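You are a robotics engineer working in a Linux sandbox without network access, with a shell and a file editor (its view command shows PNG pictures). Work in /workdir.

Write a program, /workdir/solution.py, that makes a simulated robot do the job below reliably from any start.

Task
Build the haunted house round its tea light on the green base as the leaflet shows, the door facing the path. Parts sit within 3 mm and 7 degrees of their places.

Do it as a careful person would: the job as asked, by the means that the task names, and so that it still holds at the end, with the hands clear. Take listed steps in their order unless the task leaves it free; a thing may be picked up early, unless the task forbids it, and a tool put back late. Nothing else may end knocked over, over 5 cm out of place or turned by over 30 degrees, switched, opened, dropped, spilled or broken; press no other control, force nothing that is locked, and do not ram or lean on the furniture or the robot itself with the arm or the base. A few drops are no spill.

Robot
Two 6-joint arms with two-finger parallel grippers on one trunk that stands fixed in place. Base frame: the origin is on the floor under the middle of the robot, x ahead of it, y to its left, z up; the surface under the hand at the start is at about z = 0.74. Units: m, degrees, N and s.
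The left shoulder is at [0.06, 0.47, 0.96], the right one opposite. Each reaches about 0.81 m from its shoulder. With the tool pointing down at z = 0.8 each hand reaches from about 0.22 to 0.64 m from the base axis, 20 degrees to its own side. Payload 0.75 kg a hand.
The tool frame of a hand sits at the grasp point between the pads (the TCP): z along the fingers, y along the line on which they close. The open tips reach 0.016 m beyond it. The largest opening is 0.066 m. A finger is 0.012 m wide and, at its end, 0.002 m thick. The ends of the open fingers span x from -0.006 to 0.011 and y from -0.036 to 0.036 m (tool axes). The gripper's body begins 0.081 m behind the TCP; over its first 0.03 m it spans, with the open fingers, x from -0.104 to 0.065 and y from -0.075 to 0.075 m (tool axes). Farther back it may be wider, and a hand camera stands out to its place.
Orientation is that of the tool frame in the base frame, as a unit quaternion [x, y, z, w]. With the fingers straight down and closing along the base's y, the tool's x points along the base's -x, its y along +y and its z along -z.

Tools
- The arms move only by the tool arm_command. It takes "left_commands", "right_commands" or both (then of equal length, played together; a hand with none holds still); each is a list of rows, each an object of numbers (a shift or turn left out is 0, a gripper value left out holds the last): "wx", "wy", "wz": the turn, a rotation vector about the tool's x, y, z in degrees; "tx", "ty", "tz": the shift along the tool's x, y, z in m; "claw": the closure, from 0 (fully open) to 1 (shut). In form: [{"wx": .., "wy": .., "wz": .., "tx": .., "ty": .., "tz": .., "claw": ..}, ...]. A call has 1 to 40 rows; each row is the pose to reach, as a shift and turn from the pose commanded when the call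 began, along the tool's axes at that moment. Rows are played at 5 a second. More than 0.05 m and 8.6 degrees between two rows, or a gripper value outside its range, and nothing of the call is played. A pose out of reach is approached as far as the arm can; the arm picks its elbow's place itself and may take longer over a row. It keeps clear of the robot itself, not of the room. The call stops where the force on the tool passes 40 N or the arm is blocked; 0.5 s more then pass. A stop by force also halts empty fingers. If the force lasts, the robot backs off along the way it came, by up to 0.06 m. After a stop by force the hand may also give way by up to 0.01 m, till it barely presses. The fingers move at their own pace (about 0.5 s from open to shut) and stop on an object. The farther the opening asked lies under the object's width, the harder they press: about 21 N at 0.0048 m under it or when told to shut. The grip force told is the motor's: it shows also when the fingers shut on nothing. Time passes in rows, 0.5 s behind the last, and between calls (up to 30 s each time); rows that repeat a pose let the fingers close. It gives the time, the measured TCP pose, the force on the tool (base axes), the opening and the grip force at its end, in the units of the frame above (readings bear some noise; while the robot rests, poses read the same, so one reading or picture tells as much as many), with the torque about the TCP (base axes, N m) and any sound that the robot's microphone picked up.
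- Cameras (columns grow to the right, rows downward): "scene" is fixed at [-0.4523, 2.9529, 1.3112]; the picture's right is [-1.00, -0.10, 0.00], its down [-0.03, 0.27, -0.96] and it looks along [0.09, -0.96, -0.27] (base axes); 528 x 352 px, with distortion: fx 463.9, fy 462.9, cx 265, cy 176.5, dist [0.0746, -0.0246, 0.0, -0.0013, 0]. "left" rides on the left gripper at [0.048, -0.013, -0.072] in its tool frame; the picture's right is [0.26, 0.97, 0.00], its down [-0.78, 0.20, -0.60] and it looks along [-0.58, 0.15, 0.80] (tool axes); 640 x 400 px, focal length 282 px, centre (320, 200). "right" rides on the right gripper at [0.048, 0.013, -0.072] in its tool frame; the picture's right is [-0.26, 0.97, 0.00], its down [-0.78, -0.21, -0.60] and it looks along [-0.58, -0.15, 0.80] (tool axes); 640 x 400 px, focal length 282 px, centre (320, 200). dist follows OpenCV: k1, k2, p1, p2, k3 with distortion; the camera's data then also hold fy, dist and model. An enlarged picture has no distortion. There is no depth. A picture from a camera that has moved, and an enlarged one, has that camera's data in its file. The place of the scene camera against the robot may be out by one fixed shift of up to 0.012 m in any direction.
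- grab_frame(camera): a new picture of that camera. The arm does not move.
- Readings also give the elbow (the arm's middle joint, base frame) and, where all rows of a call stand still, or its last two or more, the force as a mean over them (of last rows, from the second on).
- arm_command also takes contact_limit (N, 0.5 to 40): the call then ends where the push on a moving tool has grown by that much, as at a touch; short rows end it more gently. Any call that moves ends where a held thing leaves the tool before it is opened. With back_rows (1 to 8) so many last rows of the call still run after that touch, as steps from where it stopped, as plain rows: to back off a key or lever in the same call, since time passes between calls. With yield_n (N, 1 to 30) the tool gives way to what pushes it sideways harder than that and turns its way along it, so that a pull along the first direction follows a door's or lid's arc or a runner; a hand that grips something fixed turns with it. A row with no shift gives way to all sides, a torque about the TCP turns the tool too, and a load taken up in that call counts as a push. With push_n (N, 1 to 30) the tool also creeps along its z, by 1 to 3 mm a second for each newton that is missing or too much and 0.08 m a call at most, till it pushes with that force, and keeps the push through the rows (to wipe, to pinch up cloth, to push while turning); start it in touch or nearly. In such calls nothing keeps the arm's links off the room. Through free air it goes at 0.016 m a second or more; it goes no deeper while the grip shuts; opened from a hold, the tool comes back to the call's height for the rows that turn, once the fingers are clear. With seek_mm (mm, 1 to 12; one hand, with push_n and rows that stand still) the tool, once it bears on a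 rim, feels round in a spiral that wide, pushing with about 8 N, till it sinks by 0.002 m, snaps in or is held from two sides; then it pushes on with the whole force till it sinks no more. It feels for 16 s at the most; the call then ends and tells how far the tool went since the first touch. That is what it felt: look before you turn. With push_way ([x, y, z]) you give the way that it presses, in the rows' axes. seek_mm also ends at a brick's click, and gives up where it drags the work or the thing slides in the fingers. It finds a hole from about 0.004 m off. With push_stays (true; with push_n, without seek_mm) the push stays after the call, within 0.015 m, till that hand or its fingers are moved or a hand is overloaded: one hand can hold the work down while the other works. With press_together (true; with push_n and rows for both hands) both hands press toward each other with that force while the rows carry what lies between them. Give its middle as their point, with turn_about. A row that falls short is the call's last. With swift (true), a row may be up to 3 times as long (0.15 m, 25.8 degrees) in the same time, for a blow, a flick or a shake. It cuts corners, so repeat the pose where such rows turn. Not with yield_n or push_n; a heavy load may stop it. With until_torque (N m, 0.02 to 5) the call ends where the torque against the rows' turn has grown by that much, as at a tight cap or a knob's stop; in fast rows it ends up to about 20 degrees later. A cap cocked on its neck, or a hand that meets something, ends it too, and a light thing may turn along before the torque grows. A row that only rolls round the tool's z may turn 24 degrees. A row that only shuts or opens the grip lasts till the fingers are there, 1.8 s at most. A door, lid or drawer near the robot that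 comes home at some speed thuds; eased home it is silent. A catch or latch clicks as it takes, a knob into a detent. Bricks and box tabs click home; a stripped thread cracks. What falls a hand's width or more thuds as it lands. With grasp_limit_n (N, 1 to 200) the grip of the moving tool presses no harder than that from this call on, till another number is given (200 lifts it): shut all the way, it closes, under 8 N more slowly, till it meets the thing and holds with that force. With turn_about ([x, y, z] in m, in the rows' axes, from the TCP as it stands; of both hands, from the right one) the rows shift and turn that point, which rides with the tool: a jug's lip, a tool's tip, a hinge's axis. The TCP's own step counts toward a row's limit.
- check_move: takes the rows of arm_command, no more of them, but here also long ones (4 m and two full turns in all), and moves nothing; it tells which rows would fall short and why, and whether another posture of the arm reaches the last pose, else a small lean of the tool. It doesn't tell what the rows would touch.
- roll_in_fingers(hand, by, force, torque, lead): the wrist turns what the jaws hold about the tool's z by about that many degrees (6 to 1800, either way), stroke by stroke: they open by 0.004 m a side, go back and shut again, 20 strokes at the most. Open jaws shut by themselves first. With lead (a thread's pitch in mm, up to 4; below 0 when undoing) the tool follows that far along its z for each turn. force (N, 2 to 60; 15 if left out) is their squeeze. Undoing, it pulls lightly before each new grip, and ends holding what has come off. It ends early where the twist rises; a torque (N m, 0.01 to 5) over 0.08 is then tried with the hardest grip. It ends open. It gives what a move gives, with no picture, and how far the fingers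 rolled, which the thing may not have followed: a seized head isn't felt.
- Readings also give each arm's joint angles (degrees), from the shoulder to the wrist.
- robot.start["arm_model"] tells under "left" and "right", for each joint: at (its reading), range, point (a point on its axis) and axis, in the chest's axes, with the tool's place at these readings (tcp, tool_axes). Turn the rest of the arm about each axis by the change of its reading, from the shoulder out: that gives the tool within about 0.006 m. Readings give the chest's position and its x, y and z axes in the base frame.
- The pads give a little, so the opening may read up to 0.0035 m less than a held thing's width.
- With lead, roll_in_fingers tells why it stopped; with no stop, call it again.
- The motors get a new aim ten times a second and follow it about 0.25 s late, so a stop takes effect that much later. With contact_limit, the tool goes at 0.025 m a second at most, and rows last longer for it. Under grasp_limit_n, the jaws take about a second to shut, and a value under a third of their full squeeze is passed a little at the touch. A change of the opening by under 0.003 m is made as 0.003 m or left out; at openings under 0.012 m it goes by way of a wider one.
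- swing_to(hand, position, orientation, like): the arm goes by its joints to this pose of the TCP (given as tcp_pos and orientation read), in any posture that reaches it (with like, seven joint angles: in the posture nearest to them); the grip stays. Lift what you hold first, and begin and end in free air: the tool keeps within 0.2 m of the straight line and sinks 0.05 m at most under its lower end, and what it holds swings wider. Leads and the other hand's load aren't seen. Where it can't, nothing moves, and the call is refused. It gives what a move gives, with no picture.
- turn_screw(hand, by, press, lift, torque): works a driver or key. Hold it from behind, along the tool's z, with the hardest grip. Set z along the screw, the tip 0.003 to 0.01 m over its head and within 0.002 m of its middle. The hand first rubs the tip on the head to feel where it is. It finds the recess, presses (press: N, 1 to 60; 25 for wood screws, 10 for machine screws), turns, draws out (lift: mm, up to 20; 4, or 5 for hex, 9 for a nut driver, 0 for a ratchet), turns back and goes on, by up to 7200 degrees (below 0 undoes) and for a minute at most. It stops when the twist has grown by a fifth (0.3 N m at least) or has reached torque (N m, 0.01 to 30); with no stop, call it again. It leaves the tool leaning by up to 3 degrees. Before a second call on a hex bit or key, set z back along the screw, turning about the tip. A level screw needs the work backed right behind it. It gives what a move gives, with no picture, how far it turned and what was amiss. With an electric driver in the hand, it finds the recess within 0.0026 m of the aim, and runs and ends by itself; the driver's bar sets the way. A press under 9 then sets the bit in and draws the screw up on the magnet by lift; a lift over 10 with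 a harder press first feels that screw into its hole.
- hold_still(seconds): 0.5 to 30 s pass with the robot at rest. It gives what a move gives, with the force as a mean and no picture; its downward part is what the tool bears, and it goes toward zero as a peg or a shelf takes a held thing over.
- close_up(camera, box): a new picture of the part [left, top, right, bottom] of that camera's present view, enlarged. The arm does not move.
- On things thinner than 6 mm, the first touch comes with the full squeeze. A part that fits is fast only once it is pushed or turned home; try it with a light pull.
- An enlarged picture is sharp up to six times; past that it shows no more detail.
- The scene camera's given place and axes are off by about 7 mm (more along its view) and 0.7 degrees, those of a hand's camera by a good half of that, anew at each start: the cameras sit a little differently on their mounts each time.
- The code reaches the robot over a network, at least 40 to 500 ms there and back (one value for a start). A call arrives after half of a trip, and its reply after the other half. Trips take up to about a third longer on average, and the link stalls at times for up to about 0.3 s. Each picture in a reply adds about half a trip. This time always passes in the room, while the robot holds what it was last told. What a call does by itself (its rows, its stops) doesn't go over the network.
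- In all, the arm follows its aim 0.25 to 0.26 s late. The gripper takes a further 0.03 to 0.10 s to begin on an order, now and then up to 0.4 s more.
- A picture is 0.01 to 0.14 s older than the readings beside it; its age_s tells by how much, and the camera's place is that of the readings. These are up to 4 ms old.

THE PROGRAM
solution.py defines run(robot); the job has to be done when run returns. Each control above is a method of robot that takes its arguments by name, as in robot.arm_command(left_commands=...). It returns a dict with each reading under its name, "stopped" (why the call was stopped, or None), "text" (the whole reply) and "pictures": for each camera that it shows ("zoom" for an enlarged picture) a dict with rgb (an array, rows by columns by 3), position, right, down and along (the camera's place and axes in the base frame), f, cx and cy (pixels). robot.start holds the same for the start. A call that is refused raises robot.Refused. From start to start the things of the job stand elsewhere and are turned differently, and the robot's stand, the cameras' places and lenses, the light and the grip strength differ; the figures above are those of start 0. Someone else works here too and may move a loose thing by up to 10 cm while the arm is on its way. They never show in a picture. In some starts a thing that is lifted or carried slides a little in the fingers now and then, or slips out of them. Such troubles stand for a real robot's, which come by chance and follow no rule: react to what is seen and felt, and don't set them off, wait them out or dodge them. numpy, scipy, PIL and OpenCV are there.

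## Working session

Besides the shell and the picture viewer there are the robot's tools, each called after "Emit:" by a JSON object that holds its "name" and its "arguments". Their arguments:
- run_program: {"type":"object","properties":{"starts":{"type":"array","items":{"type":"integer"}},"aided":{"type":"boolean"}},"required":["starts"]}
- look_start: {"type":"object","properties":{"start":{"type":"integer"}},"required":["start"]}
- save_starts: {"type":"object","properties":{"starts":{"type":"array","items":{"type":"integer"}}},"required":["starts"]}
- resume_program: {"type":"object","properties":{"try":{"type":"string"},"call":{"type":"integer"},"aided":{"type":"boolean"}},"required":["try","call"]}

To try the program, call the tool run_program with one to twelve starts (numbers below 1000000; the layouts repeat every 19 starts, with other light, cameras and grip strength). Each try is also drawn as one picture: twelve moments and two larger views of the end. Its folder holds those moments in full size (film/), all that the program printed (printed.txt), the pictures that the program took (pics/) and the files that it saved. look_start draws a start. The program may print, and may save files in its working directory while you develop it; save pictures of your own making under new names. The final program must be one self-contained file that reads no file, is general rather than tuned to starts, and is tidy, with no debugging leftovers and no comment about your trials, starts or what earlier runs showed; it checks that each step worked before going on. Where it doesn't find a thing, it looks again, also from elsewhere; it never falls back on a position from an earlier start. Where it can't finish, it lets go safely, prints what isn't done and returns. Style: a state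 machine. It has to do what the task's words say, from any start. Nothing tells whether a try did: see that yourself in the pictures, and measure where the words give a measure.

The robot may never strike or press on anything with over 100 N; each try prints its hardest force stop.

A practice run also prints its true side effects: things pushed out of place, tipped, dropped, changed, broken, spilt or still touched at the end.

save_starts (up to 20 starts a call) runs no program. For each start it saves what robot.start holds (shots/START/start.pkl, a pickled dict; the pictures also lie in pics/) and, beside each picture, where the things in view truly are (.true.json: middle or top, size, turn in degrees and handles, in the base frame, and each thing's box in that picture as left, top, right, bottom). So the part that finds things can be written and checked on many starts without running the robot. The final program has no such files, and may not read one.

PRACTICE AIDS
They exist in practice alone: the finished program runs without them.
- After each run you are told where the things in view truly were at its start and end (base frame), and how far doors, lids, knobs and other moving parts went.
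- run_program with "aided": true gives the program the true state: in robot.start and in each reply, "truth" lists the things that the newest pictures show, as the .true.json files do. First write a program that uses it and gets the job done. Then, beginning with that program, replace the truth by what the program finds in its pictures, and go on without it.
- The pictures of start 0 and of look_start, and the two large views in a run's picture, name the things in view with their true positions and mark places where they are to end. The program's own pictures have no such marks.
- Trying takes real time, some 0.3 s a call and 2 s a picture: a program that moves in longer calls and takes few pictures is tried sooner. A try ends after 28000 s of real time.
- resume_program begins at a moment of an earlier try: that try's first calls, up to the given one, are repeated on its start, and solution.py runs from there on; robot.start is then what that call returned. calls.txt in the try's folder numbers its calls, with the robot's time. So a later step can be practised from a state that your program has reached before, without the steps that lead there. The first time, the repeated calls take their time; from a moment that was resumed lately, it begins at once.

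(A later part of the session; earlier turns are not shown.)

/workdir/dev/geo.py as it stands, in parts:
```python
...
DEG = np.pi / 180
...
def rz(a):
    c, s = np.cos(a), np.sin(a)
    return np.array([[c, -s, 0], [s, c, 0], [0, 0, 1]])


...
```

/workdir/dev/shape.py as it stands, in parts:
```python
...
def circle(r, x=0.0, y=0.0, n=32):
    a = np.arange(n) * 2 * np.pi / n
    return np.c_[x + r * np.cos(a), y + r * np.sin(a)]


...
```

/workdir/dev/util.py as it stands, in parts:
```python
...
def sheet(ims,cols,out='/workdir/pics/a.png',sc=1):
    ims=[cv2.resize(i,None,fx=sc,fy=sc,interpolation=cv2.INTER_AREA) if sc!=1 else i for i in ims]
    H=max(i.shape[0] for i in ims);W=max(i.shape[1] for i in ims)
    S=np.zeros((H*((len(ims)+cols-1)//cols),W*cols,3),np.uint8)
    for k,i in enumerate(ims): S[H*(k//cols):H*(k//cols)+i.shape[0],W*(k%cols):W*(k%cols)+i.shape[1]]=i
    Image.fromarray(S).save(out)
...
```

```bash
cd /workdir/dev; cat m_parts.py m_base.py data9.py util.py mk2.sh ld.py
```

```text
from data9 import *
UP=np.array([0,0,1.]); FRONT=np.array([0,-1.,0])
def foot(w,d,top,c,ch): return [level(rect(w-2*c,d-2*c),0),level(rect(w,d),ch),level(rect(w,d),top)]
def both(s,outline,y,closed=True,turn=np.eye(3)):
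    for k in (-1,1): s.mark(upright(outline,k*y)@turn.T,turn@[0,k,0],closed)
def wall(p):
    s=Shape().loft(level(rect(63,p['t']),0),level(rect(63,p['t']),64))
    for x in (-p['x'],p['x']): both(s,arch(p['w'],p['b'],p['top'],x),p['y'])
    return s
def door(p):
    s=Shape().loft(level(rect(63,p['t']),0),level(rect(63,p['t']),64))
    both(s,arch(p['w'],0,p['top']),p['y'],False); both(s,arch(p['w2'],0,p['top2']),p['y'],False)
    return s
def post(p):
    s=Shape().loft(*foot(16,16,p['f'],p['c'],p['ch']),ends=(True,False))
    def bar(w,x,y,c): s.loft(level(rect(w,w,x,y),p['f']),level(rect(w,w,x,y),76-p['th']),level(rect(w-2*c,w-2*c,x,y),76),ends=(False,True))
    bar(p['core'],0,0,p['cc'])
    for x in(-1,1):
        for y in(-1,1): bar(p['rib'],x*(8-p['rib']/2),y*(8-p['rib']/2),p['rc'])
    for k in range(4): s.mark(upright(np.array([[p['rib']-8,p['f']],[8-p['rib'],p['f']]]),-8)@rz(k*np.pi/2).T,rz(k*np.pi/2)@FRONT,False)
    return s
def storey(p):
    b=rect(p['w'],p['d'],p['x'],p['y'])
    s=Shape().loft(level(rect(100,100),0),level(rect(100,100),p['rim']),level(b,p['z']))
    s.loft(level(b,p['z']),level(b,56-p['ch']),level(rect(p['w']-2*p['c'],p['d']-2*p['c'],p['x'],p['y']),56),ends=(False,True))
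    for x in (-p['wx'],0,p['wx']): both(s,arch(p['ww'],p['wb'],p['wt'],x),p['d']/2+p['wy'])
    both(s,arch(p['ww'],p['wb'],p['wt']),p['w']/2+p['wy'],True,rz(np.pi/2))
    s.mark(level(rect(p['rw'],p['rw']),0),-UP)
    return s
def roof(p):
    b=rect(p['w'],p['d'])
    s=Shape().loft(level(rect(78,56),0),level(rect(78,56),p['rim']),level(b,p['z']))
    s.loft(level(b,p['z']),level(b,36),ends=(False,True))
    for x in (-p['sx'],p['sx']): s.mark(level(rect(p['s'],p['s'],x),36),UP)
    s.mark(level(rect(p['bw'],p['bd']),36),UP); s.mark(level(rect(p['rw'],p['rd']),0),-UP)
    return s
def chimney(p):
    s=Shape().loft(*foot(p['w'],p['w'],p['z'],p['c'],p['ch']),ends=(True,False))
    s.loft(level(rect(p['cap'],p['cap']),p['z']),level(rect(p['cap'],p['cap']),p['top'])); s.mark(level(rect(p['k'],p['k']),32),UP)
    return s
def light(p):
    s=Shape().loft(level(circle(p['r']-p['c']),0),level(circle(p['r']),p['c']),level(circle(p['r']),p['h']-p['c']),level(circle(p['r']-p['c']),p['h']))
    s.marked[:]=False; n=len(s.marked)
    s.loft(*[level(circle(r,n=12),z) for r,z in ((p['r0'],p['h']+0.5),(p['r1'],p['z1']),(p['r2'],p['z2']),(p['r3'],p['z3']),(0.6,36))]); s.marked[n:]=False
    return s
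def stone(p):
    s=Shape().loft(*foot(26,8,p['ch']+1,p['c'],p['ch']),ends=(True,False))
    s.cutout(arch(26,p['ch'],44),8)
    a,b,z0,z1,z2,z3=p['a'],p['b'],p['z0'],p['z1'],p['z2'],p['z3']
    half=np.array([[a,z0],[a,z1],[b,z1],[b,z2],[a,z2],[a,z3]]); both(s,np.r_[half,half[::-1]*[-1,1]],4.1)
    return s
BAT=[(4.5,10),(4.5,41),(5,43.6),(8.8,42.6),(12.7,48.3),(18.8,47.5),(21,53.3),(26,58.2),(12.8,62),(5,54.5),(4.5,62),(0,57.3)]
def bat(p):
    s=Shape().loft(*foot(p['w'],8,p['z0'],p['c'],p['ch']))
    half=np.array([[p[f'x{i}'],p[f'z{i}']] for i in range(len(BAT))]); s.cutout(np.r_[half,half[-2::-1]*[-1,1]],8)
    for x in(-1,1): both(s,circle(p['er'],x*p['ex'],p['ez'],8),4.2)
    return s
TREE=[(9,10),(4.6,36.7),(15.3,46),(15.6,48),(21.6,58),(20.3,59.7),(18.5,59.2),(12.5,49.8),(10.5,49),(3,42.6),(5.1,66),(4,67.7),(2,67.9),(0.8,66.5),(-1.8,42),(-9.6,49),(-11,62),(-12.8,63.3),(-14.5,62),(-14,52.5),(-21,53.3),(-22.3,52),(-21.5,50.3),(-16.3,49),(-4.6,36.7),(-9,10)]
def tree(p):
    s=Shape().loft(*foot(18,8,p['z0'],p['c'],p['ch']),ends=(True,False))
    s.cutout(np.array([[p[f'x{i}'],p[f'z{i}']] for i in range(len(TREE))]),8)
    return s
def pts(L): return {f'{a}{i}':v for i,xz in enumerate(L) for a,v in zip('xz',xz)}
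PAR=dict(wall=dict(t=5,x=12.5,w=19.5,b=14,top=50,y=2.7),door=dict(t=5,w=26,top=44,w2=22,top2=42,y=2.7),
 post=dict(f=10,c=1.5,ch=1.5,th=2,core=8,cc=1.2,rib=5,rc=1.2),
 storey=dict(w=64,d=44,x=0,y=0,rim=8,z=23,ch=2,c=2,wx=17,ww=9,wb=30,wt=46,wy=0.2,rw=89),
 roof=dict(w=72,d=20,rim=8,z=26,sx=25,s=13,bw=14,bd=9,rw=65,rd=45),
 chimney=dict(w=12,z=22,c=1.5,ch=1.5,cap=14.8,top=31.7,k=9),light=dict(r=18.5,c=0.7,h=17,r0=1.8,r1=3.8,z1=21,r2=4.2,z2=25,r3=2.8,z3=31),
 stone=dict(c=1.5,ch=1.5,a=1.3,b=6.5,z0=20,z1=32,z2=34.6,z3=38.6),bat=dict(w=13,c=1.5,ch=1.5,er=1.25,ex=2.2,ez=53,**pts(BAT)),tree=dict(c=1.5,ch=1.5,**pts(TREE)))
def fingers(w):
    s=Shape()
    for k in(-1,1):
        def ring(x0,x1,t,z): return level(np.array([[x0,k*w/2],[x1,k*w/2],[x1,k*(w/2+t)],[x0,k*(w/2+t)]]),z)
        s.lump(ring(-2,8.5,1,16.4),ring(-14,15.6,17.6,-20),ring(-26,26,25,-45),ring(-26,26,25,-75))
    return s
def robust(P,sh,T,s=3*MM):
    best=None; k=P.f/T[2,3]*MM
    for dx in(-s,0,s):
        for dy in(-s,0,s):
            F=fit_edges([P],sh,shift(dx,dy,0)@T,np.r_[[4*MM]*3,[2*DEG]*3],(int(np.clip(2.5*k,8,24)),10,6,4))
            if best is None or F.share>best.share: best=F
    return best.pose
def table(i,T):
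    e=E12[i]; P=Picture(e['pic']); P.blockers=[(fingers(e['width']/MM),inv(cal.mount(e['h'])),1*MM)]; return P,inv(e['cam'])@T,e
def shown(E,name,inhand):
    out=[]
    for e in E:
        if e['tag']==name+' shown':
            h='left' if e['h']=='right' else 'right'; P=Picture(e['pic']); tool=inv(e['cam'])@e['tools'][h]
            P.blockers=[(fingers(e['widths'][h]/MM+1),tool,1*MM)]; out.append((P,tool@inhand,e))
    return out
def hand(z,turn=0,x=0,tilt=0): return shift(x*MM,0,z*MM)@frame(ry(tilt*DEG)@DOWN@rz(turn*DEG))
def slab(): return Shape().lump(level(rect(60,60),-20),level(rect(60,60),10))
def sunk(v): v[0].blockers.append((slab(),v[1],0.2*MM)); return v
V=dict(
 wall=lambda:shown(E14,'wall',hand(70.5,0,4)),door=lambda:shown(E18,'door',hand(58.4)),
 post=lambda:shown(E18,'post',hand(62.4))+[sunk(table(i,at(.360,-.171,.744,-74))) for i in(45,46)],
 storey=lambda:[table(i,at(.536,.28,.74,-168)) for i in(27,28,29)]+shown(E14,'storey',hand(62,0,2)),
 roof=lambda:[table(i,at(.476,.389,.74,2)) for i in(30,31,32,33)]+shown(E14,'roof',hand(47,0,2)),
 chimney=lambda:[table(i,at(.445,.025,.74,-144)) for i in(34,35)],
 light=lambda:[table(i,at(.216,.388,.74,0)) for i in(36,37)]+shown(E18,'light',hand(22,0,-4,-20)),
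 stone=lambda:[sunk(table(44,at(.241,-.171,.744,-74)))]+shown(E18,'stone',hand(40.4)),
 bat=lambda:[sunk(table(i,at(.324,-.247,.744,-74))) for i in(42,38,40)]+shown(E18,'bat',hand(50.4)),
 tree=lambda:[sunk(table(i,at(.300,-.165,.744,-74))) for i in(43,38,40)]+shown(E18,'tree',hand(48.4,180)))
if __name__=='__main__':
    import sys
    ims=[]
    for name in sys.argv[1:]:
        make=globals()[name]; par=PAR[name]; vs=V[name](); sh=make(par)
        views=[[[P],robust(P,sh,T)] for P,T,e in vs]
        free=[k for k in par if not(name=='bat' and k in('x11','x7')) and not (name=='tree' and k in('x0','x25','z11','z12'))]
        print(name); par=bundle(make,par,views,free,(14,10,8,6,5,4,4),np.r_[[4*MM]*3,[2*DEG]*3])
        pickle.dump((par,[v[1] for v in views]),open(f'par_{name}.pkl','wb'))
        for v,(P,T,e) in zip(views,vs):
            if 'tools' not in e: W=e['cam']@v[1]; print('  world',W[:3,3]/MM,rotvec(W[:3,:3])/DEG)
            else: W=inv(e['tools']['left' if e['h']=='right' else 'right'])@e['cam']@v[1]; print('  hand',W[:3,3]/MM,rotvec(W[:3,:3]@DOWN)/DEG)
            ims.append(overlay(P,[(make(par),v[1])])[::-1,::-1])
    sheet(ims,4,sc=0.78)
from util import *
from vis import *
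UP=np.array([0,0,1.])
def make(p):
    s=Shape(); o=rect(190,150,r=p['r']); H=14
    s.loft(level(o,H-p['th']),level(o,H),ends=(False,True))
    for sx in(-1,1):
        for sy in(-1,1): s.mark(level(rect(p['sock'],p['sock'],sx*p['px'],p['hy']+sy*p['py']),H),UP)
    s.mark(level(circle(p['ro'],0,p['ry']),H+p['rh']),UP).mark(level(circle(p['ri'],0,p['ry']),H+p['rh']),UP)
    for k in '123': s.mark(level(rect(p['sw'],p['sd'],p['x'+k],p['y'+k],p['sr']),H+p['sh']),UP)
    s.mark(level(rect(p['tw'],p['td'],p['tx'],p['ty']),H),UP).mark(level(rect(p['gw'],p['gd'],p['gx'],p['gy']),H),UP)
    return s
par=dict(r=12,th=14,sock=17,px=35.5,py=35.5,hy=20,ro=22.8,ri=19.5,ry=20,rh=4,sw=22,sd=12,sr=4,sh=0.3,x1=0,x2=3,x3=-2,y1=-29,y2=-44,y3=-59,tw=19,td=9,tx=-66,ty=-49,gw=27,gd=9,gx=62,gy=-49)
if __name__=='__main__':
    E=loadrun('../runs/011_start9'); sh=make(par)
    B=frame(rz(-9*DEG),[0.306,0.062,0.74]); views=[]
    for e in E:
        P=Picture(e['pic']); C=campic(e['pic']); best=None
        c={'left':(-.001,-.004,3.5),'right':(.004,-.012,-2)}[e['h']]
        for dx in(-.005,0,.005):
          for dy in (-.004,.004):
            F=fit_edges([P],sh,inv(C)@B@frame(rz(c[2]*DEG),[c[0]+dx,c[1]+dy,0]),np.r_[[10*MM]*3,[4*DEG]*3],(16,10,6,4))
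            if best is None or F.share>best.share: best=F
        views.append([[P],best.pose])
    par=bundle(make,par,views,[k for k in par if k!='th'],(6,5,4,4))
    pickle.dump([(e['h'],e['last'],e['pic']['position'],campic(e['pic']),v[1]) for e,v in zip(E,views)],open('cal9.pkl','wb'))
    sheet([overlay(views[i][0][0],[(make(par),views[i][1])]) for i in (0,9,30,41)],2)
from ld import *
from cal import *
import kin,off
cal=Calibration(); cal.errors=pickle.load(open('err9.pkl','rb')); w9=off.woff(9)
E12=loadrun('../runs/012_start9')
for e in E12:
    h=e['h']; q=off.readq(h,campic(e['pic']),w9); e['tool']=forward(h,q+cal.offsets(h)); e['cam']=e['tool']@cal.mount(h); e['width']=e['last'][h+'_width']
_,E14=loadlog('../runs/014_start9'); _,E18=loadlog('../runs/018_start9')
for e in E14+E18: e['pic']=loadpic(e['file'])
def at(x,y,z,yaw): return frame(rz(yaw*DEG),[x,y,z])
def rectify(e,T,xr,zr,y=0,k=12):
    P=Picture(e['pic']); X,Z=np.meshgrid(np.arange(xr[0]*k,xr[1]*k)/k,np.arange(zr[1]*k,zr[0]*k,-1)/k)
    uv=P.project(apply(inv(e['cam'])@T,np.stack([X,np.full_like(X,y),Z],-1)*MM)).astype(np.float32)
    im=cv2.remap(P.rgb,uv,None,cv2.INTER_CUBIC); im=(255*(im/255.)**0.6).astype(np.uint8)
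    for x in range(int(np.ceil(xr[0]/5))*5,xr[1],5):
        im[::4,int((x-xr[0])*k)]=(0,255,255); cv2.putText(im,str(x),(int((x-xr[0])*k)+2,12),0,0.4,(0,0,255))
    for z in range(int(np.ceil(zr[0]/5))*5+5,zr[1],5):
        im[int((zr[1]-z)*k),::4]=(0,255,255); cv2.putText(im,str(z),(2,int((zr[1]-z)*k)-2),0,0.4,(0,0,255))
    return im
import pickle,glob,json,os,cv2
import numpy as np
from PIL import Image
np.set_printoptions(precision=2,suppress=True,linewidth=200)
def loadpic(f):
    p=json.load(open(f[:-4]+'.json')); p={k:(np.array(v) if isinstance(v,list) else v) for k,v in p.items()}
    p['rgb']=np.array(Image.open(f).convert('RGB')); p['file']=f; return p
def loadrun(d):
    """log entries that hold a picture, with it attached"""
    L=pickle.load(open(d+'/log.pkl','rb'))
    fs=[f for f in sorted(glob.glob(d+'/pics/*.png')) if not os.path.basename(f).startswith('000')]
    E=[e for e in L if e['r']['pictures']]
    assert len(E)==len(fs),(len(E),len(fs))
    for e,f in zip(E,fs): e['pic']=loadpic(f)
    return E
def sheet(ims,cols,out='/workdir/pics/a.png',sc=1):
    ims=[cv2.resize(i,None,fx=sc,fy=sc,interpolation=cv2.INTER_AREA) if sc!=1 else i for i in ims]
    H=max(i.shape[0] for i in ims);W=max(i.shape[1] for i in ims)
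    S=np.zeros((H*((len(ims)+cols-1)//cols),W*cols,3),np.uint8)
    for k,i in enumerate(ims): S[H*(k//cols):H*(k//cols)+i.shape[0],W*(k%cols):W*(k%cols)+i.shape[1]]=i
    Image.fromarray(S).save(out)
def overlay(P,items,up=1,spacing=3):
    from geo import apply
    im=P.rgb.copy()
    if up!=1: im=cv2.resize(im,None,fx=up,fy=up,interpolation=cv2.INTER_CUBIC)
    cols=[(255,0,255),(0,255,255),(255,255,0),(255,80,0),(0,120,255)]
    for i,(sh,T) in enumerate(items):
        pts,n,o=P.edge_points(sh,T,spacing)
        for u,v in (P.project(apply(T,pts))+0.5)*up-0.5:
            im[int(round(v)),int(round(u))]=cols[i%5]
    return im
def campic(p):
    from geo import frame
    u,_,vt=np.linalg.svd(np.c_[p['right'],p['down'],p['along']])
    return frame(u@vt,p['position'])
def bundle(make,par,views,free,rounds=(6,4,4),spread=None,verbose=True):
    """views: list of [pictures,pose]; refines shape parameters and poses. Finite differences on edge ends."""
    from vis import fit_edges,edge_terms,edge_errors,apply,twist,MM,DEG
    par=dict(par)
    if spread is None: spread=np.r_[[20*MM]*3,[10*DEG]*3]
    for reach in rounds:
        sh=make(par)
        dE=[]
        for k in free:
            p2=dict(par);p2[k]+=0.01; dE.append((make(p2).edges[:,:2]-sh.edges[:,:2])/0.01)
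        dE=np.array(dE)
        H=np.eye(len(free))*0.3; g=np.zeros(len(free)); shares=[]
        for v in views:
            F=fit_edges(v[0],sh,v[1],spread,(reach,reach)); v[1]=F.pose; shares.append(F.share)
            Js=[];es=[];ws=[]
            for P in v[0]:
                t=edge_terms(P,sh,v[1],reach)
                if not t: continue
                e,w,J=edge_errors(t,v[1],reach*0.7)
                pts=t[1]; a,b=sh.edges[:,0],sh.edges[:,1]; d=b-a
                s=np.clip(((pts[:,None]-a)*d).sum(2)/np.maximum((d*d).sum(1),1e-14),0,1)
                k=np.linalg.norm(a+s[...,None]*d-pts[:,None],axis=2).argmin(1); s=s[np.arange(len(k)),k]
                dp=dE[:,k,0]*(1-s)[:,None]+dE[:,k,1]*s[:,None]
                Js.append(np.c_[J,(dp*J[:,:3]).sum(2).T]);es.append(e);ws.append(w)
            if not Js: continue
            J,e,w=np.vstack(Js),np.concatenate(es),np.concatenate(ws)
            A=J.T@(J*w[:,None]); b=J.T@(e*w); A[:6,:6]+=np.diag(1/np.square(spread))
            K=np.linalg.solve(A[:6,:6],A[:6,6:]); H+=A[6:,6:]-A[6:,:6]@K; g+=b[6:]-K.T@b[:6]
        d=-np.linalg.solve(H,g)
        for k,x in zip(free,d): par[k]+=x
    sd=np.sqrt(np.diag(np.linalg.inv(H)))
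    if verbose: print(' '.join(f'{k}={par[k]:.2f}({s:.2f})' for k,s in zip(free,sd)),'\nshares',np.round(shares,2))
    return par
#!/bin/bash
cd /workdir/dev; (cat geo.py; for f in shape.py vis.py arm0.py cal.py; do sed '1,/^#---/d' $f; done; cat xarm.py "$@") > ../solution.py
from util import *
def loadlog(d):
    L=pickle.load(open(d+'/log.pkl','rb'))
    fs=[f for f in sorted(glob.glob(d+'/pics/*.png')) if not os.path.basename(f).startswith('000')]
    E=[e for e in L if e.get('pic')]
    for e,f in zip(E,fs): e['file']=f
    return L,E
```

```bash
cd /workdir/dev; rm -f ../pics/a.png; time python m_parts.py wall door post chimney light
```

```text
wall
t=4.78(0.05) x=12.00(0.03) w=18.97(0.07) b=15.85(0.07) top=49.79(0.09) y=2.62(0.04) 
shares [0.98 0.96 1.   0.88]
  hand [ 5.73  0.33 69.62] [-0.2   0.52 -0.03]
  hand [ 6.14 -0.66 69.87] [-0.2   0.05 -0.01]
  hand [ 6.66 -0.3  69.64] [ 0.28  0.37 -0.19]
  hand [ 6.14 -0.28 69.52] [-0.79  0.12 -0.68]
door
t=4.47(0.06) w=28.31(0.08) top=44.38(0.11) w2=23.95(0.08) top2=42.32(0.12) y=2.60(0.05) 
shares [0.8  0.84 0.88 0.82]
  hand [ 2.28  0.25 57.86] [-0.46  0.41 -0.05]
  hand [ 2.91 -0.51 58.12] [-0.39 -0.12  0.  ]
  hand [ 4.41 -2.01 60.27] [-0.9  -0.54 -1.25]
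  hand [ 3.16 -1.7  58.7 ] [ 0.14  0.2  -0.39]
post
f=10.18(0.14) c=1.10(0.06) ch=2.48(0.20) th=1.86(0.08) core=8.14(0.04) cc=1.06(0.03) rib=5.11(0.01) rc=1.29(0.01) 
shares [0.91 0.5  0.97 0.85 0.97 0.93]
  hand [ 8.15  0.29 63.42] [ 0.16  3.2  -0.36]
  hand [ 0.45  2.53 71.11] [-1.33  4.35 -1.1 ]
  hand [ 8.15 -0.03 62.61] [ 0.14  2.69 -0.32]
  hand [12.91 23.11 68.31] [  2.86   2.69 -16.27]
  world [ 361.96 -168.57  744.71] [ -0.03   0.06 -73.34]
  world [ 362.08 -168.83  745.09] [ -0.04  -0.07 -73.35]
chimney
w=12.69(0.17) z=21.67(0.15) c=0.43(1.83) ch=0.29(0.44) cap=15.44(0.21) top=31.62(0.03) k=9.69(0.14) 
shares [0.98 0.83]
  world [448.76  17.04 738.41] [  -0.38   -0.76 -143.76]
  world [451.36  25.66 730.86] [  -0.98    0.29 -143.48]
light
r=18.35(0.09) c=1.00(0.16) h=16.81(0.25) r0=2.29(0.11) r1=4.30(0.05) z1=22.33(0.24) r2=4.39(0.12) z2=21.93(1.12) r3=3.67(0.13) z3=27.88(0.46) 
shares [0.75 0.97 1.   1.   0.97 1.  ]
  world [214.1  389.31 742.02] [-0.44 -0.51  0.78]
  world [214.23 388.72 741.49] [-1.6   0.61  1.33]
  hand [-2.43 -1.28 24.64] [ -0.33 -18.89   2.52]
  hand [-0.31 -1.24 24.64] [  0.19 -18.52   0.23]
  hand [ 0.1  -2.67 23.31] [ -0.63 -19.12   1.27]
  hand [-2.66  2.09 21.3 ] [ -0.08 -19.32   0.25]
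real	0m12.098s
user	0m11.578s
sys	0m0.543s
```

View /workdir/pics/a.png

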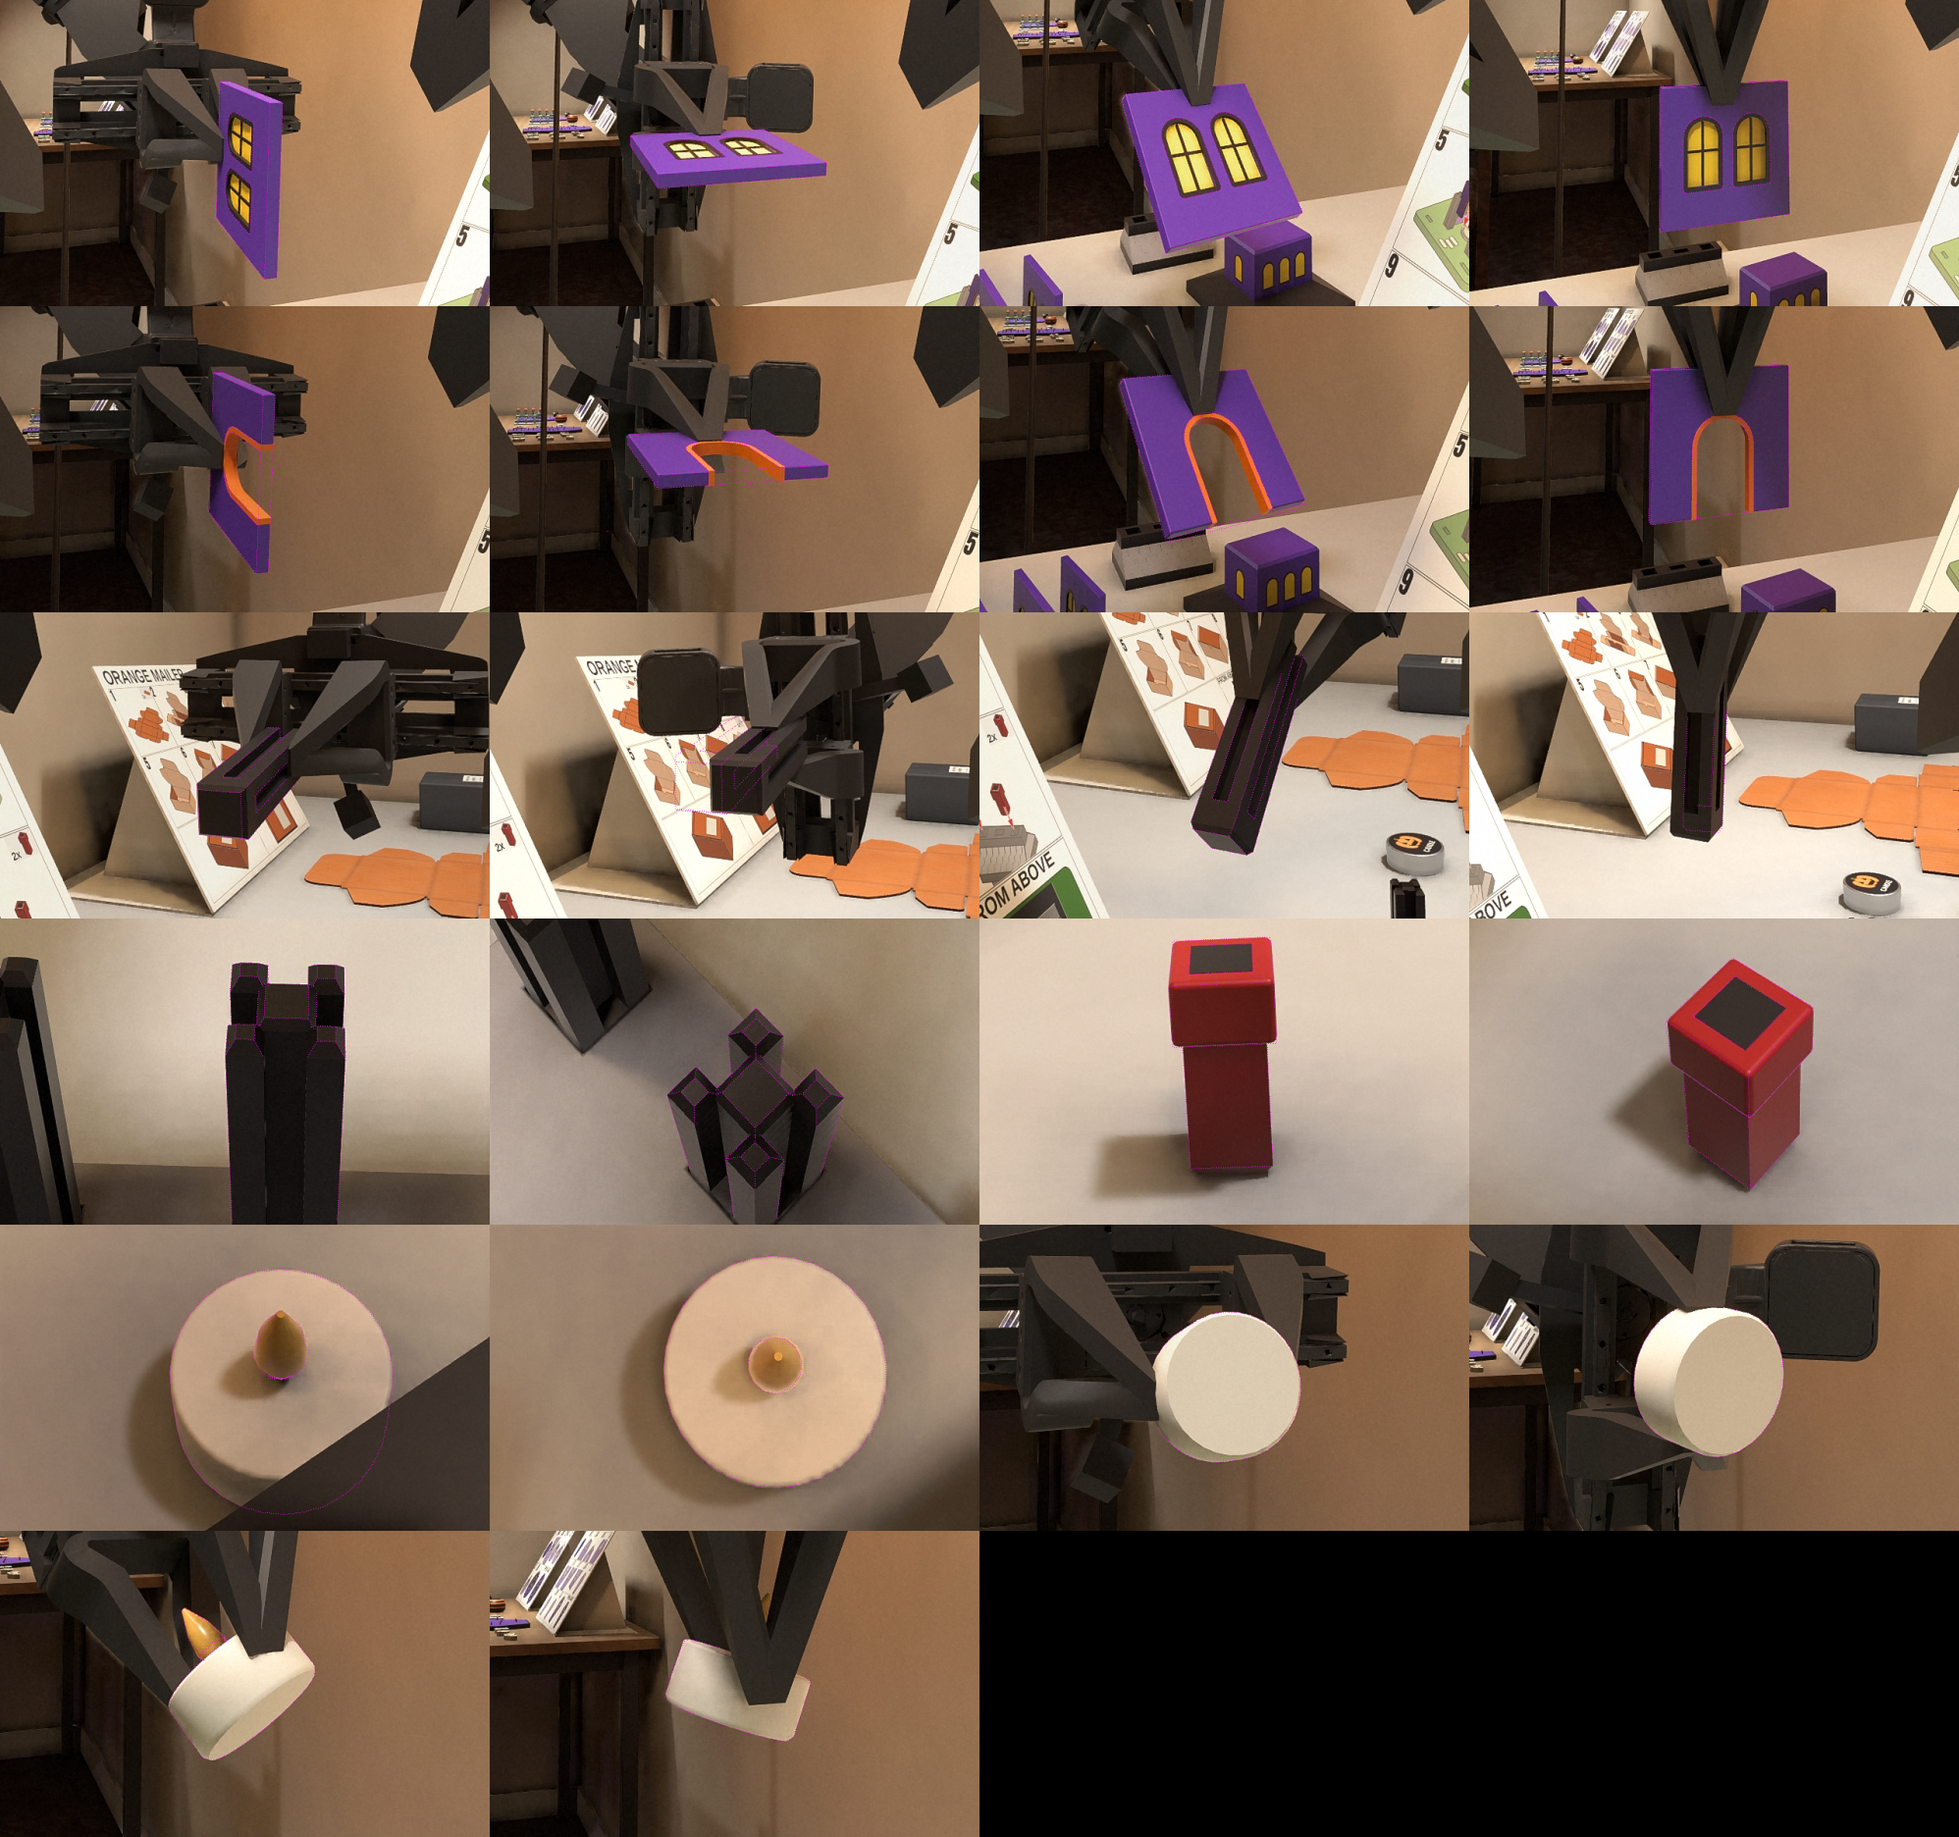

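```bash
cd /workdir/dev; rm -f ../pics/a.png; time python m_parts.py stone bat tree; python - <<'E'
import json
t=json.load(open('/workdir/shots/9/pics/'+[f for f in __import__('os').listdir('/workdir/shots/9/pics') if f.endswith('scene.true.json')][0]))
for x in (t if isinstance(t,list) else t.get('things',t)): print(x)
E
```

```text
stone
c=1.16(0.02) ch=1.90(0.05) a=1.32(0.03) b=6.52(0.08) z0=19.55(0.14) z1=31.62(0.11) z2=34.42(0.10) z3=38.54(0.17) 
shares [0.98 0.88 0.92 0.98 0.72]
  world [ 241.84 -171.01  744.19] [ -0.22  -0.1  -73.42]
  hand [ 2.06  0.36 43.75] [ 0.27  1.11 -0.35]
  hand [ 2.26  0.18 43.58] [ 0.08  0.46 -0.12]
  hand [ 1.87 -1.41 42.93] [ 0.19  0.66 -0.47]
  hand [ 1.57  0.05 45.05] [ 2.81 -0.08  1.64]
bat
w=14.11(0.08) c=1.04(0.06) ch=2.54(0.22) er=1.27(0.06) ex=2.19(0.07) ez=53.86(0.23) x0=4.53(0.05) z0=11.06(0.11) x1=4.47(0.05) z1=42.74(0.64) x2=5.05(0.15) z2=44.35(0.26) x3=8.91(0.08) z3=42.96(0.21) x4=13.00(0.08) z4=48.84(0.21) x5=18.96(0.07) z5=47.78(0.20) x6=21.06(0.14) z6=53.88(0.29) z7=58.69(0.23) x8=12.95(0.05) z8=62.54(0.24) x9=4.85(0.09) z9=54.68(0.24) x10=4.51(0.09) z10=62.56(0.28) z11=57.77(0.25) 
shares [0.94 0.9  0.92 0.96 0.9  0.93 0.88]
  world [ 323.55 -245.03  744.32] [ -0.83   0.65 -73.37]
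  world [ 323.79 -245.25  744.29] [ -0.88   0.46 -73.51]
  world [ 323.68 -244.36  743.64] [ -0.31   0.87 -73.  ]
  hand [ 1.74  0.77 50.46] [-0.59  0.11 -0.41]
  hand [ 2.42  0.79 51.11] [-0.72  0.08 -0.29]
  hand [ 1.63 -1.33 49.17] [-1.33  0.45 -1.01]
  hand [ 2.92  3.63 50.99] [-1.99  0.52 -1.23]
tree
c=1.04(0.05) ch=2.66(0.22) z0=10.94(0.17) x1=4.62(0.16) z1=36.92(0.17) x2=15.90(0.22) z2=46.65(0.18) x3=15.69(0.24) z3=48.45(0.22) x4=21.78(0.25) z4=57.91(0.21) x5=21.53(0.32) z5=59.70(0.22) x6=18.68(0.26) z6=59.58(0.19) x7=12.73(0.41) z7=50.17(0.51) x8=11.52(0.93) z8=49.68(0.72) x9=2.86(0.19) z9=42.70(0.20) x10=5.28(0.29) z10=65.91(0.54) x11=4.99(0.33) x12=1.35(0.31) x13=0.74(0.32) z13=65.22(1.23) x14=-1.75(0.18) z14=42.38(0.18) x15=-10.15(0.21) z15=50.62(0.19) x16=-10.99(0.29) z16=61.89(1.04) x17=-11.49(0.28) z17=63.82(0.25) x18=-14.41(0.28) z18=63.36(0.24) x19=-14.02(0.24) z19=52.47(0.18) x20=-22.25(0.28) z20=54.22(0.20) x21=-22.33(0.30) z21=52.91(1.46) x22=-22.45(0.24) z22=51.36(0.21) x23=-16.44(0.38) z23=49.25(0.29) x24=-4.38(0.17) z24=37.52(0.17) z25=10.94(0.22) 
shares [0.92 0.88 0.93 0.85 0.81 0.89 0.9 ]
  world [ 297.41 -164.36  746.37] [ -0.85   0.45 -73.36]
  world [ 298.88 -165.38  745.65] [ -1.3   -0.13 -73.34]
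  world [ 298.   -163.02  746.09] [ -0.47   0.84 -73.18]
  hand [ 0.11  0.96 49.84] [  0.93  -0.13 179.42]
  hand [ 1.23  0.21 48.09] [  0.09  -0.33 179.75]
  hand [ 0.49 -0.31 46.53] [  0.76   0.51 179.5 ]
  hand [ 0.95  1.56 47.47] [  1.02   1.73 178.99]
{'name': 'graveyard base', 'centre': [0.306, 0.062, 0.749], 'size': [0.19, 0.15, 0.018], 'yaw': -9.0, 'tilt': 0, 'foot_top_z': [0.74, 0.758], 'box': [368, 183, 404, 203]}
{'name': 'window wall', 'centre': [0.393, 0.256, 0.776], 'size': [0.063, 0.005, 0.064], 'yaw': -73.0, 'tilt': 0, 'foot_top_z': [0.744, 0.808], 'box': [362, 165, 372, 175]}
{'name': 'window wall', 'centre': [0.362, 0.247, 0.776], 'size': [0.063, 0.005, 0.064], 'yaw': -73.0, 'tilt': 0, 'foot_top_z': [0.744, 0.808], 'box': [359, 167, 370, 177]}
{'name': 'window wall', 'centre': [0.332, 0.238, 0.776], 'size': [0.063, 0.005, 0.064], 'yaw': -73.0, 'tilt': 0, 'foot_top_z': [0.744, 0.808], 'box': [357, 169, 367, 180]}
{'name': 'door wall', 'centre': [0.301, 0.228, 0.776], 'size': [0.063, 0.005, 0.064], 'yaw': -73.0, 'tilt': 0, 'foot_top_z': [0.744, 0.808], 'box': [355, 172, 366, 183]}
{'name': 'grooved corner post', 'centre': [0.348, -0.129, 0.782], 'size': [0.016, 0.016, 0.076], 'yaw': -74.0, 'tilt': 0, 'foot_top_z': [0.744, 0.82], 'box': [415, 198, 422, 208]}
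{'name': 'grooved corner post', 'centre': [0.36, -0.171, 0.782], 'size': [0.016, 0.016, 0.076], 'yaw': -74.0, 'tilt': 0, 'foot_top_z': [0.744, 0.82], 'box': [423, 201, 430, 213]}
{'name': 'grooved corner post', 'centre': [0.372, -0.213, 0.782], 'size': [0.016, 0.016, 0.076], 'yaw': -74.0, 'tilt': 0, 'foot_top_z': [0.744, 0.82], 'box': [433, 205, 439, 215]}
{'name': 'grooved corner post', 'centre': [0.384, -0.256, 0.782], 'size': [0.016, 0.016, 0.076], 'yaw': -74.0, 'tilt': 0, 'foot_top_z': [0.744, 0.82], 'box': [441, 208, 448, 220]}
{'name': 'upper storey', 'centre': [0.536, 0.28, 0.768], 'size': [0.1, 0.1, 0.056], 'yaw': -168.0, 'tilt': 0, 'foot_top_z': [0.74, 0.796], 'box': [366, 156, 387, 172]}
{'name': 'slate roof', 'centre': [0.476, 0.389, 0.758], 'size': [0.078, 0.056, 0.036], 'yaw': 2.0, 'tilt': 0, 'foot_top_z': [0.74, 0.776], 'box': [350, 155, 364, 165]}
{'name': 'chimney', 'centre': [0.445, 0.025, 0.756], 'size': [0.015, 0.015, 0.032], 'yaw': -144.0, 'tilt': 0, 'foot_top_z': [0.74, 0.772]}
{'name': 'roof bat', 'centre': [0.322, -0.247, 0.775], 'size': [0.052, 0.008, 0.062], 'yaw': -74.0, 'tilt': 0, 'foot_top_z': [0.744, 0.806], 'box': [431, 213, 443, 223]}
{'name': 'dead tree', 'centre': [0.298, -0.165, 0.778], 'size': [0.044, 0.008, 0.068], 'yaw': -74.0, 'tilt': 0, 'foot_top_z': [0.744, 0.812], 'box': [415, 207, 424, 217]}
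{'name': 'post holder', 'centre': [0.31, -0.208, 0.747], 'size': [0.17, 0.15, 0.014], 'yaw': -74.0, 'tilt': 0, 'foot_top_z': [0.74, 0.754], 'box': [409, 205, 447, 233]}
{'name': 'wall holder', 'centre': [0.347, 0.242, 0.747], 'size': [0.082, 0.13, 0.014], 'yaw': -73.0, 'tilt': 0, 'foot_top_z': [0.74, 0.754], 'box': [352, 174, 372, 186]}
real	0m11.117s
user	0m11.484s
sys	0m0.432s
```

View /workdir/pics/a.png

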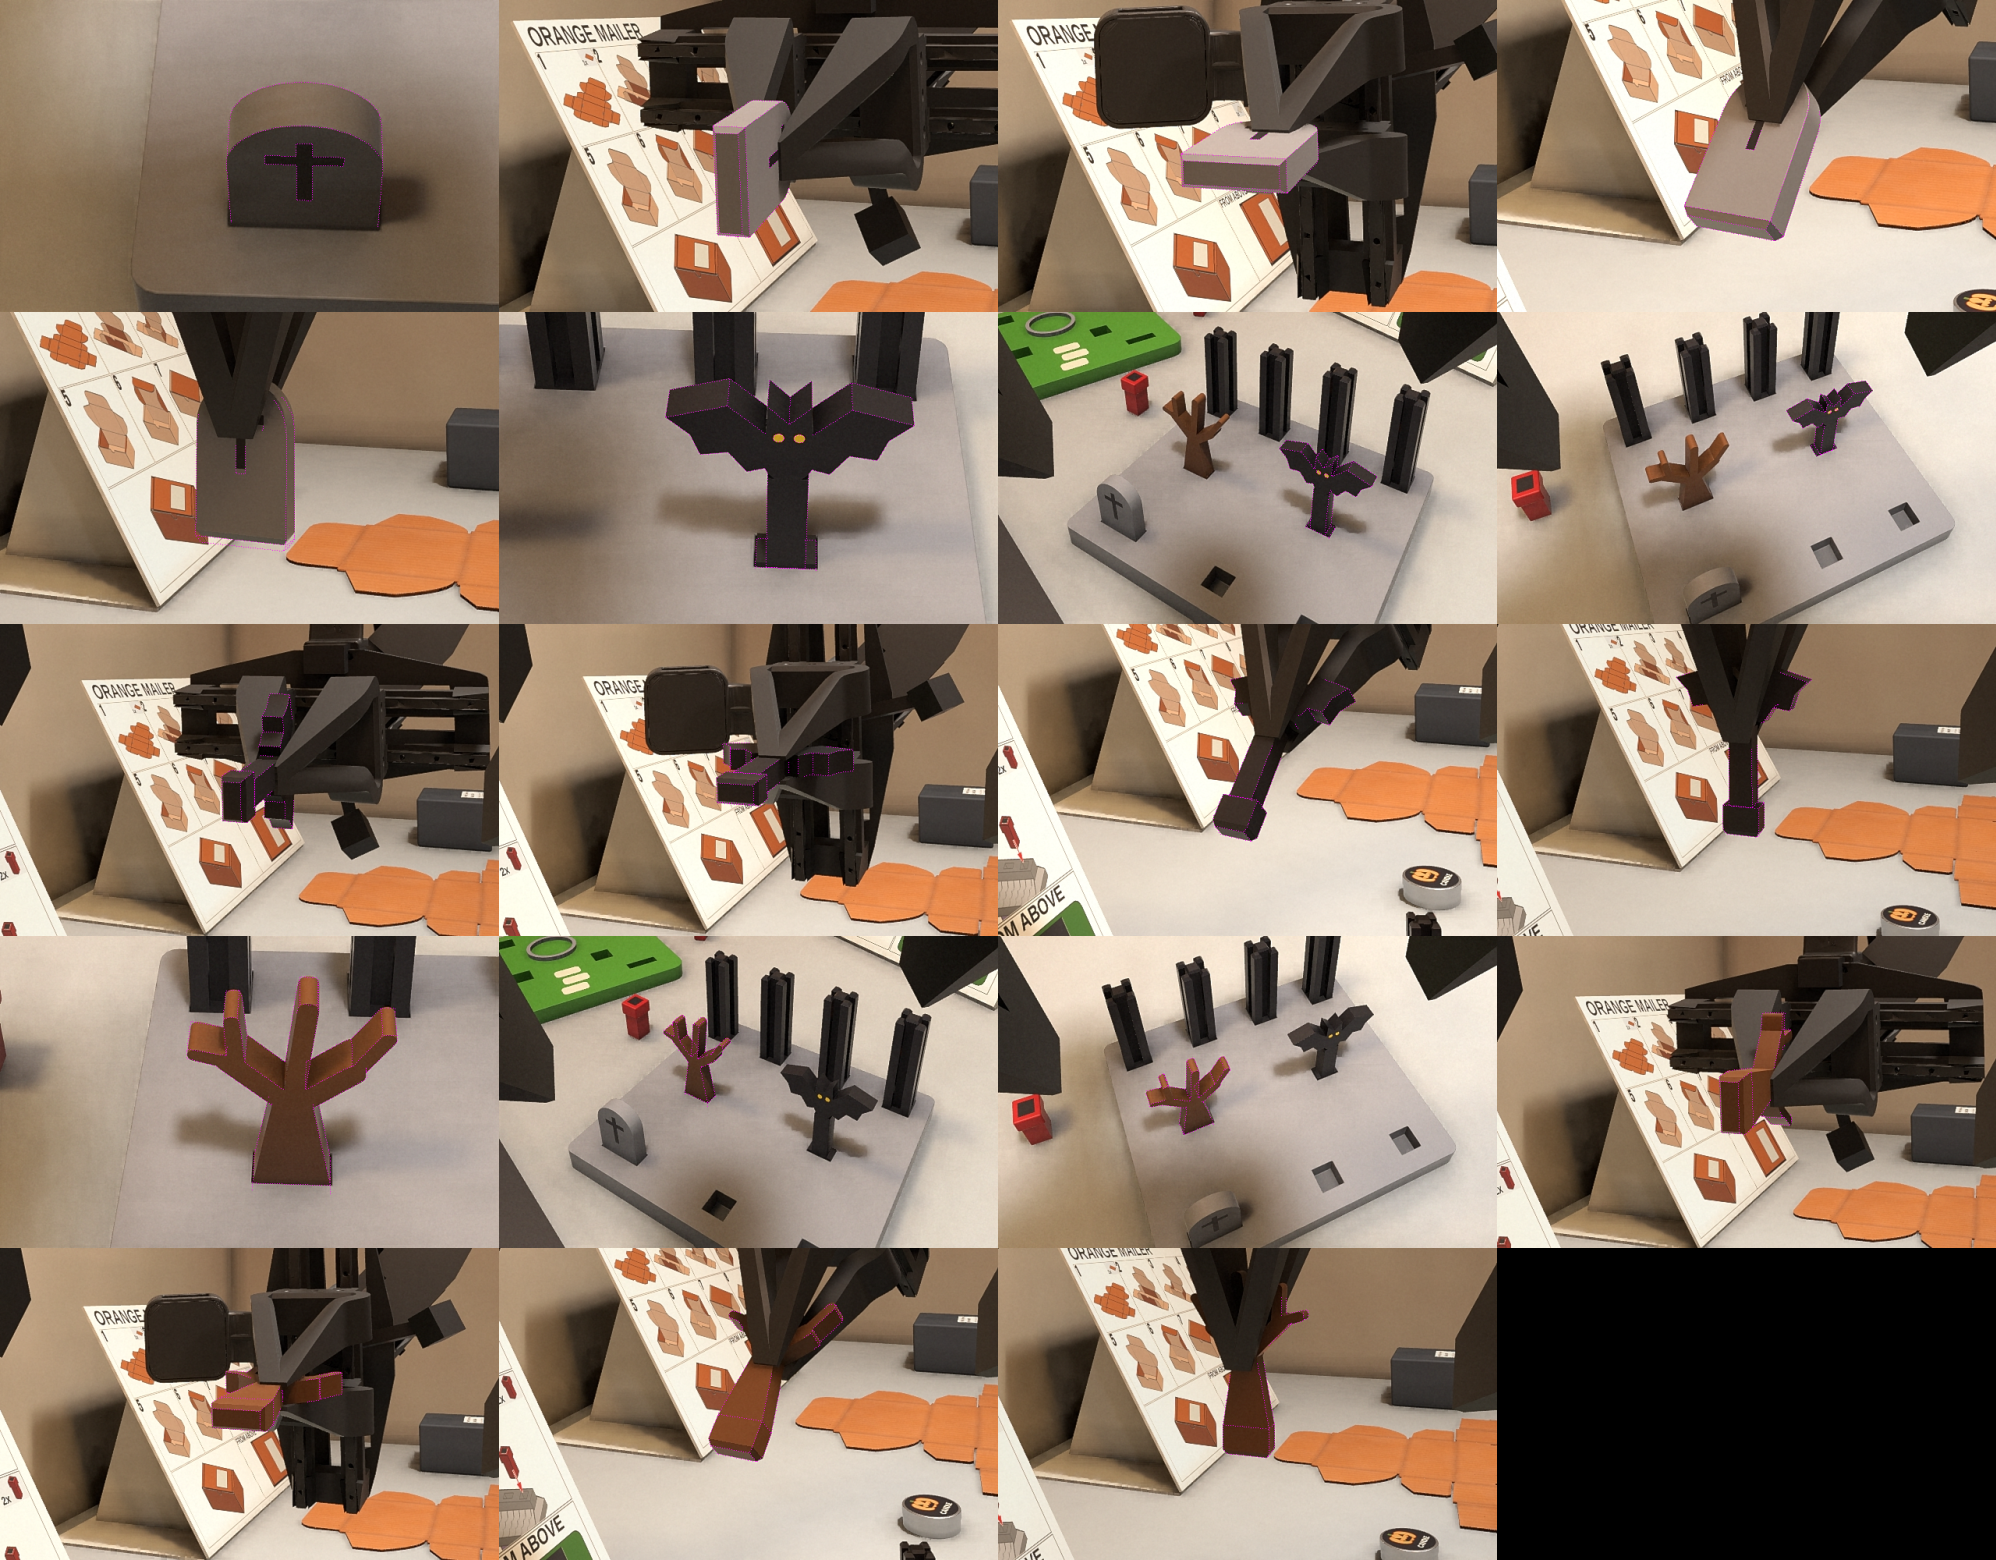

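```bash
cd /workdir/dev
cat > layouts.py <<'E'
from util import *
from geo import *
def truth(n):
    out=[]
    for f in sorted(glob.glob(f'/workdir/shots/{n}/pics/*.true.json')):
        t=json.load(open(f)); t=t if isinstance(t,list) else t.get('things',t)
        for x in t:
            if not any(x['name']==y['name'] and x['centre']==y['centre'] for y in out): out.append(x)
    return out
if __name__=='__main__':
    ims=[]; k=330
    col={'graveyard base':(60,160,60),'window wall':(140,40,200),'door wall':(255,120,0),'upper storey':(140,40,200),'slate roof':(70,70,90),'chimney':(230,0,0),'post holder':(170,170,170),'wall holder':(170,170,170)}
    names=set()
    for n in range(19):
        im=np.full((int(.7*k),int(1.2*k),3),255,np.uint8)
        px=lambda p:(int((0.65-p[1])*k),int((0.85-p[0])*k))
        for s in(.47,-.47): cv2.circle(im,px((.06,s)),int(.58*k),(180,220,255),1)
        cv2.line(im,px((.2,.65)),px((.2,-.55)),(0,0,0))
        T=truth(n)
        for x in sorted(T,key=lambda x:x['foot_top_z'][1]):
            names.add(x['name']); w,d=x['size'][:2]
            c=np.array([[w,d],[-w,d],[-w,-d],[w,-d]])/2@rz(x['yaw']*DEG)[:2,:2].T+x['centre'][:2]
            cv2.fillPoly(im,[np.array([px(p) for p in c])],(255,200,0) if 'light' in x['name'] else col.get(x['name'],(0,0,0)))
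            if 'base' in x['name']: cv2.line(im,px(x['centre']),px(np.array(x['centre'][:2])+rz(x['yaw']*DEG)[:2,:2]@[0,-.07]),(255,255,255),2)
        cv2.putText(im,f'{n} ({len(T)})',(4,16),0,0.55,(0,0,0)); im[-1]=0; im[:,-1]=0; ims.append(im)
    print(names); sheet(ims,4)
E
rm -f ../pics/a.png; python layouts.py
```

```text
{'chimney', 'grooved corner post', 'upper storey', 'post holder', 'dead tree', 'wall holder', 'roof bat', 'door wall', 'gravestone', 'graveyard base', 'window wall', 'slate roof', 'battery tea light'}
```

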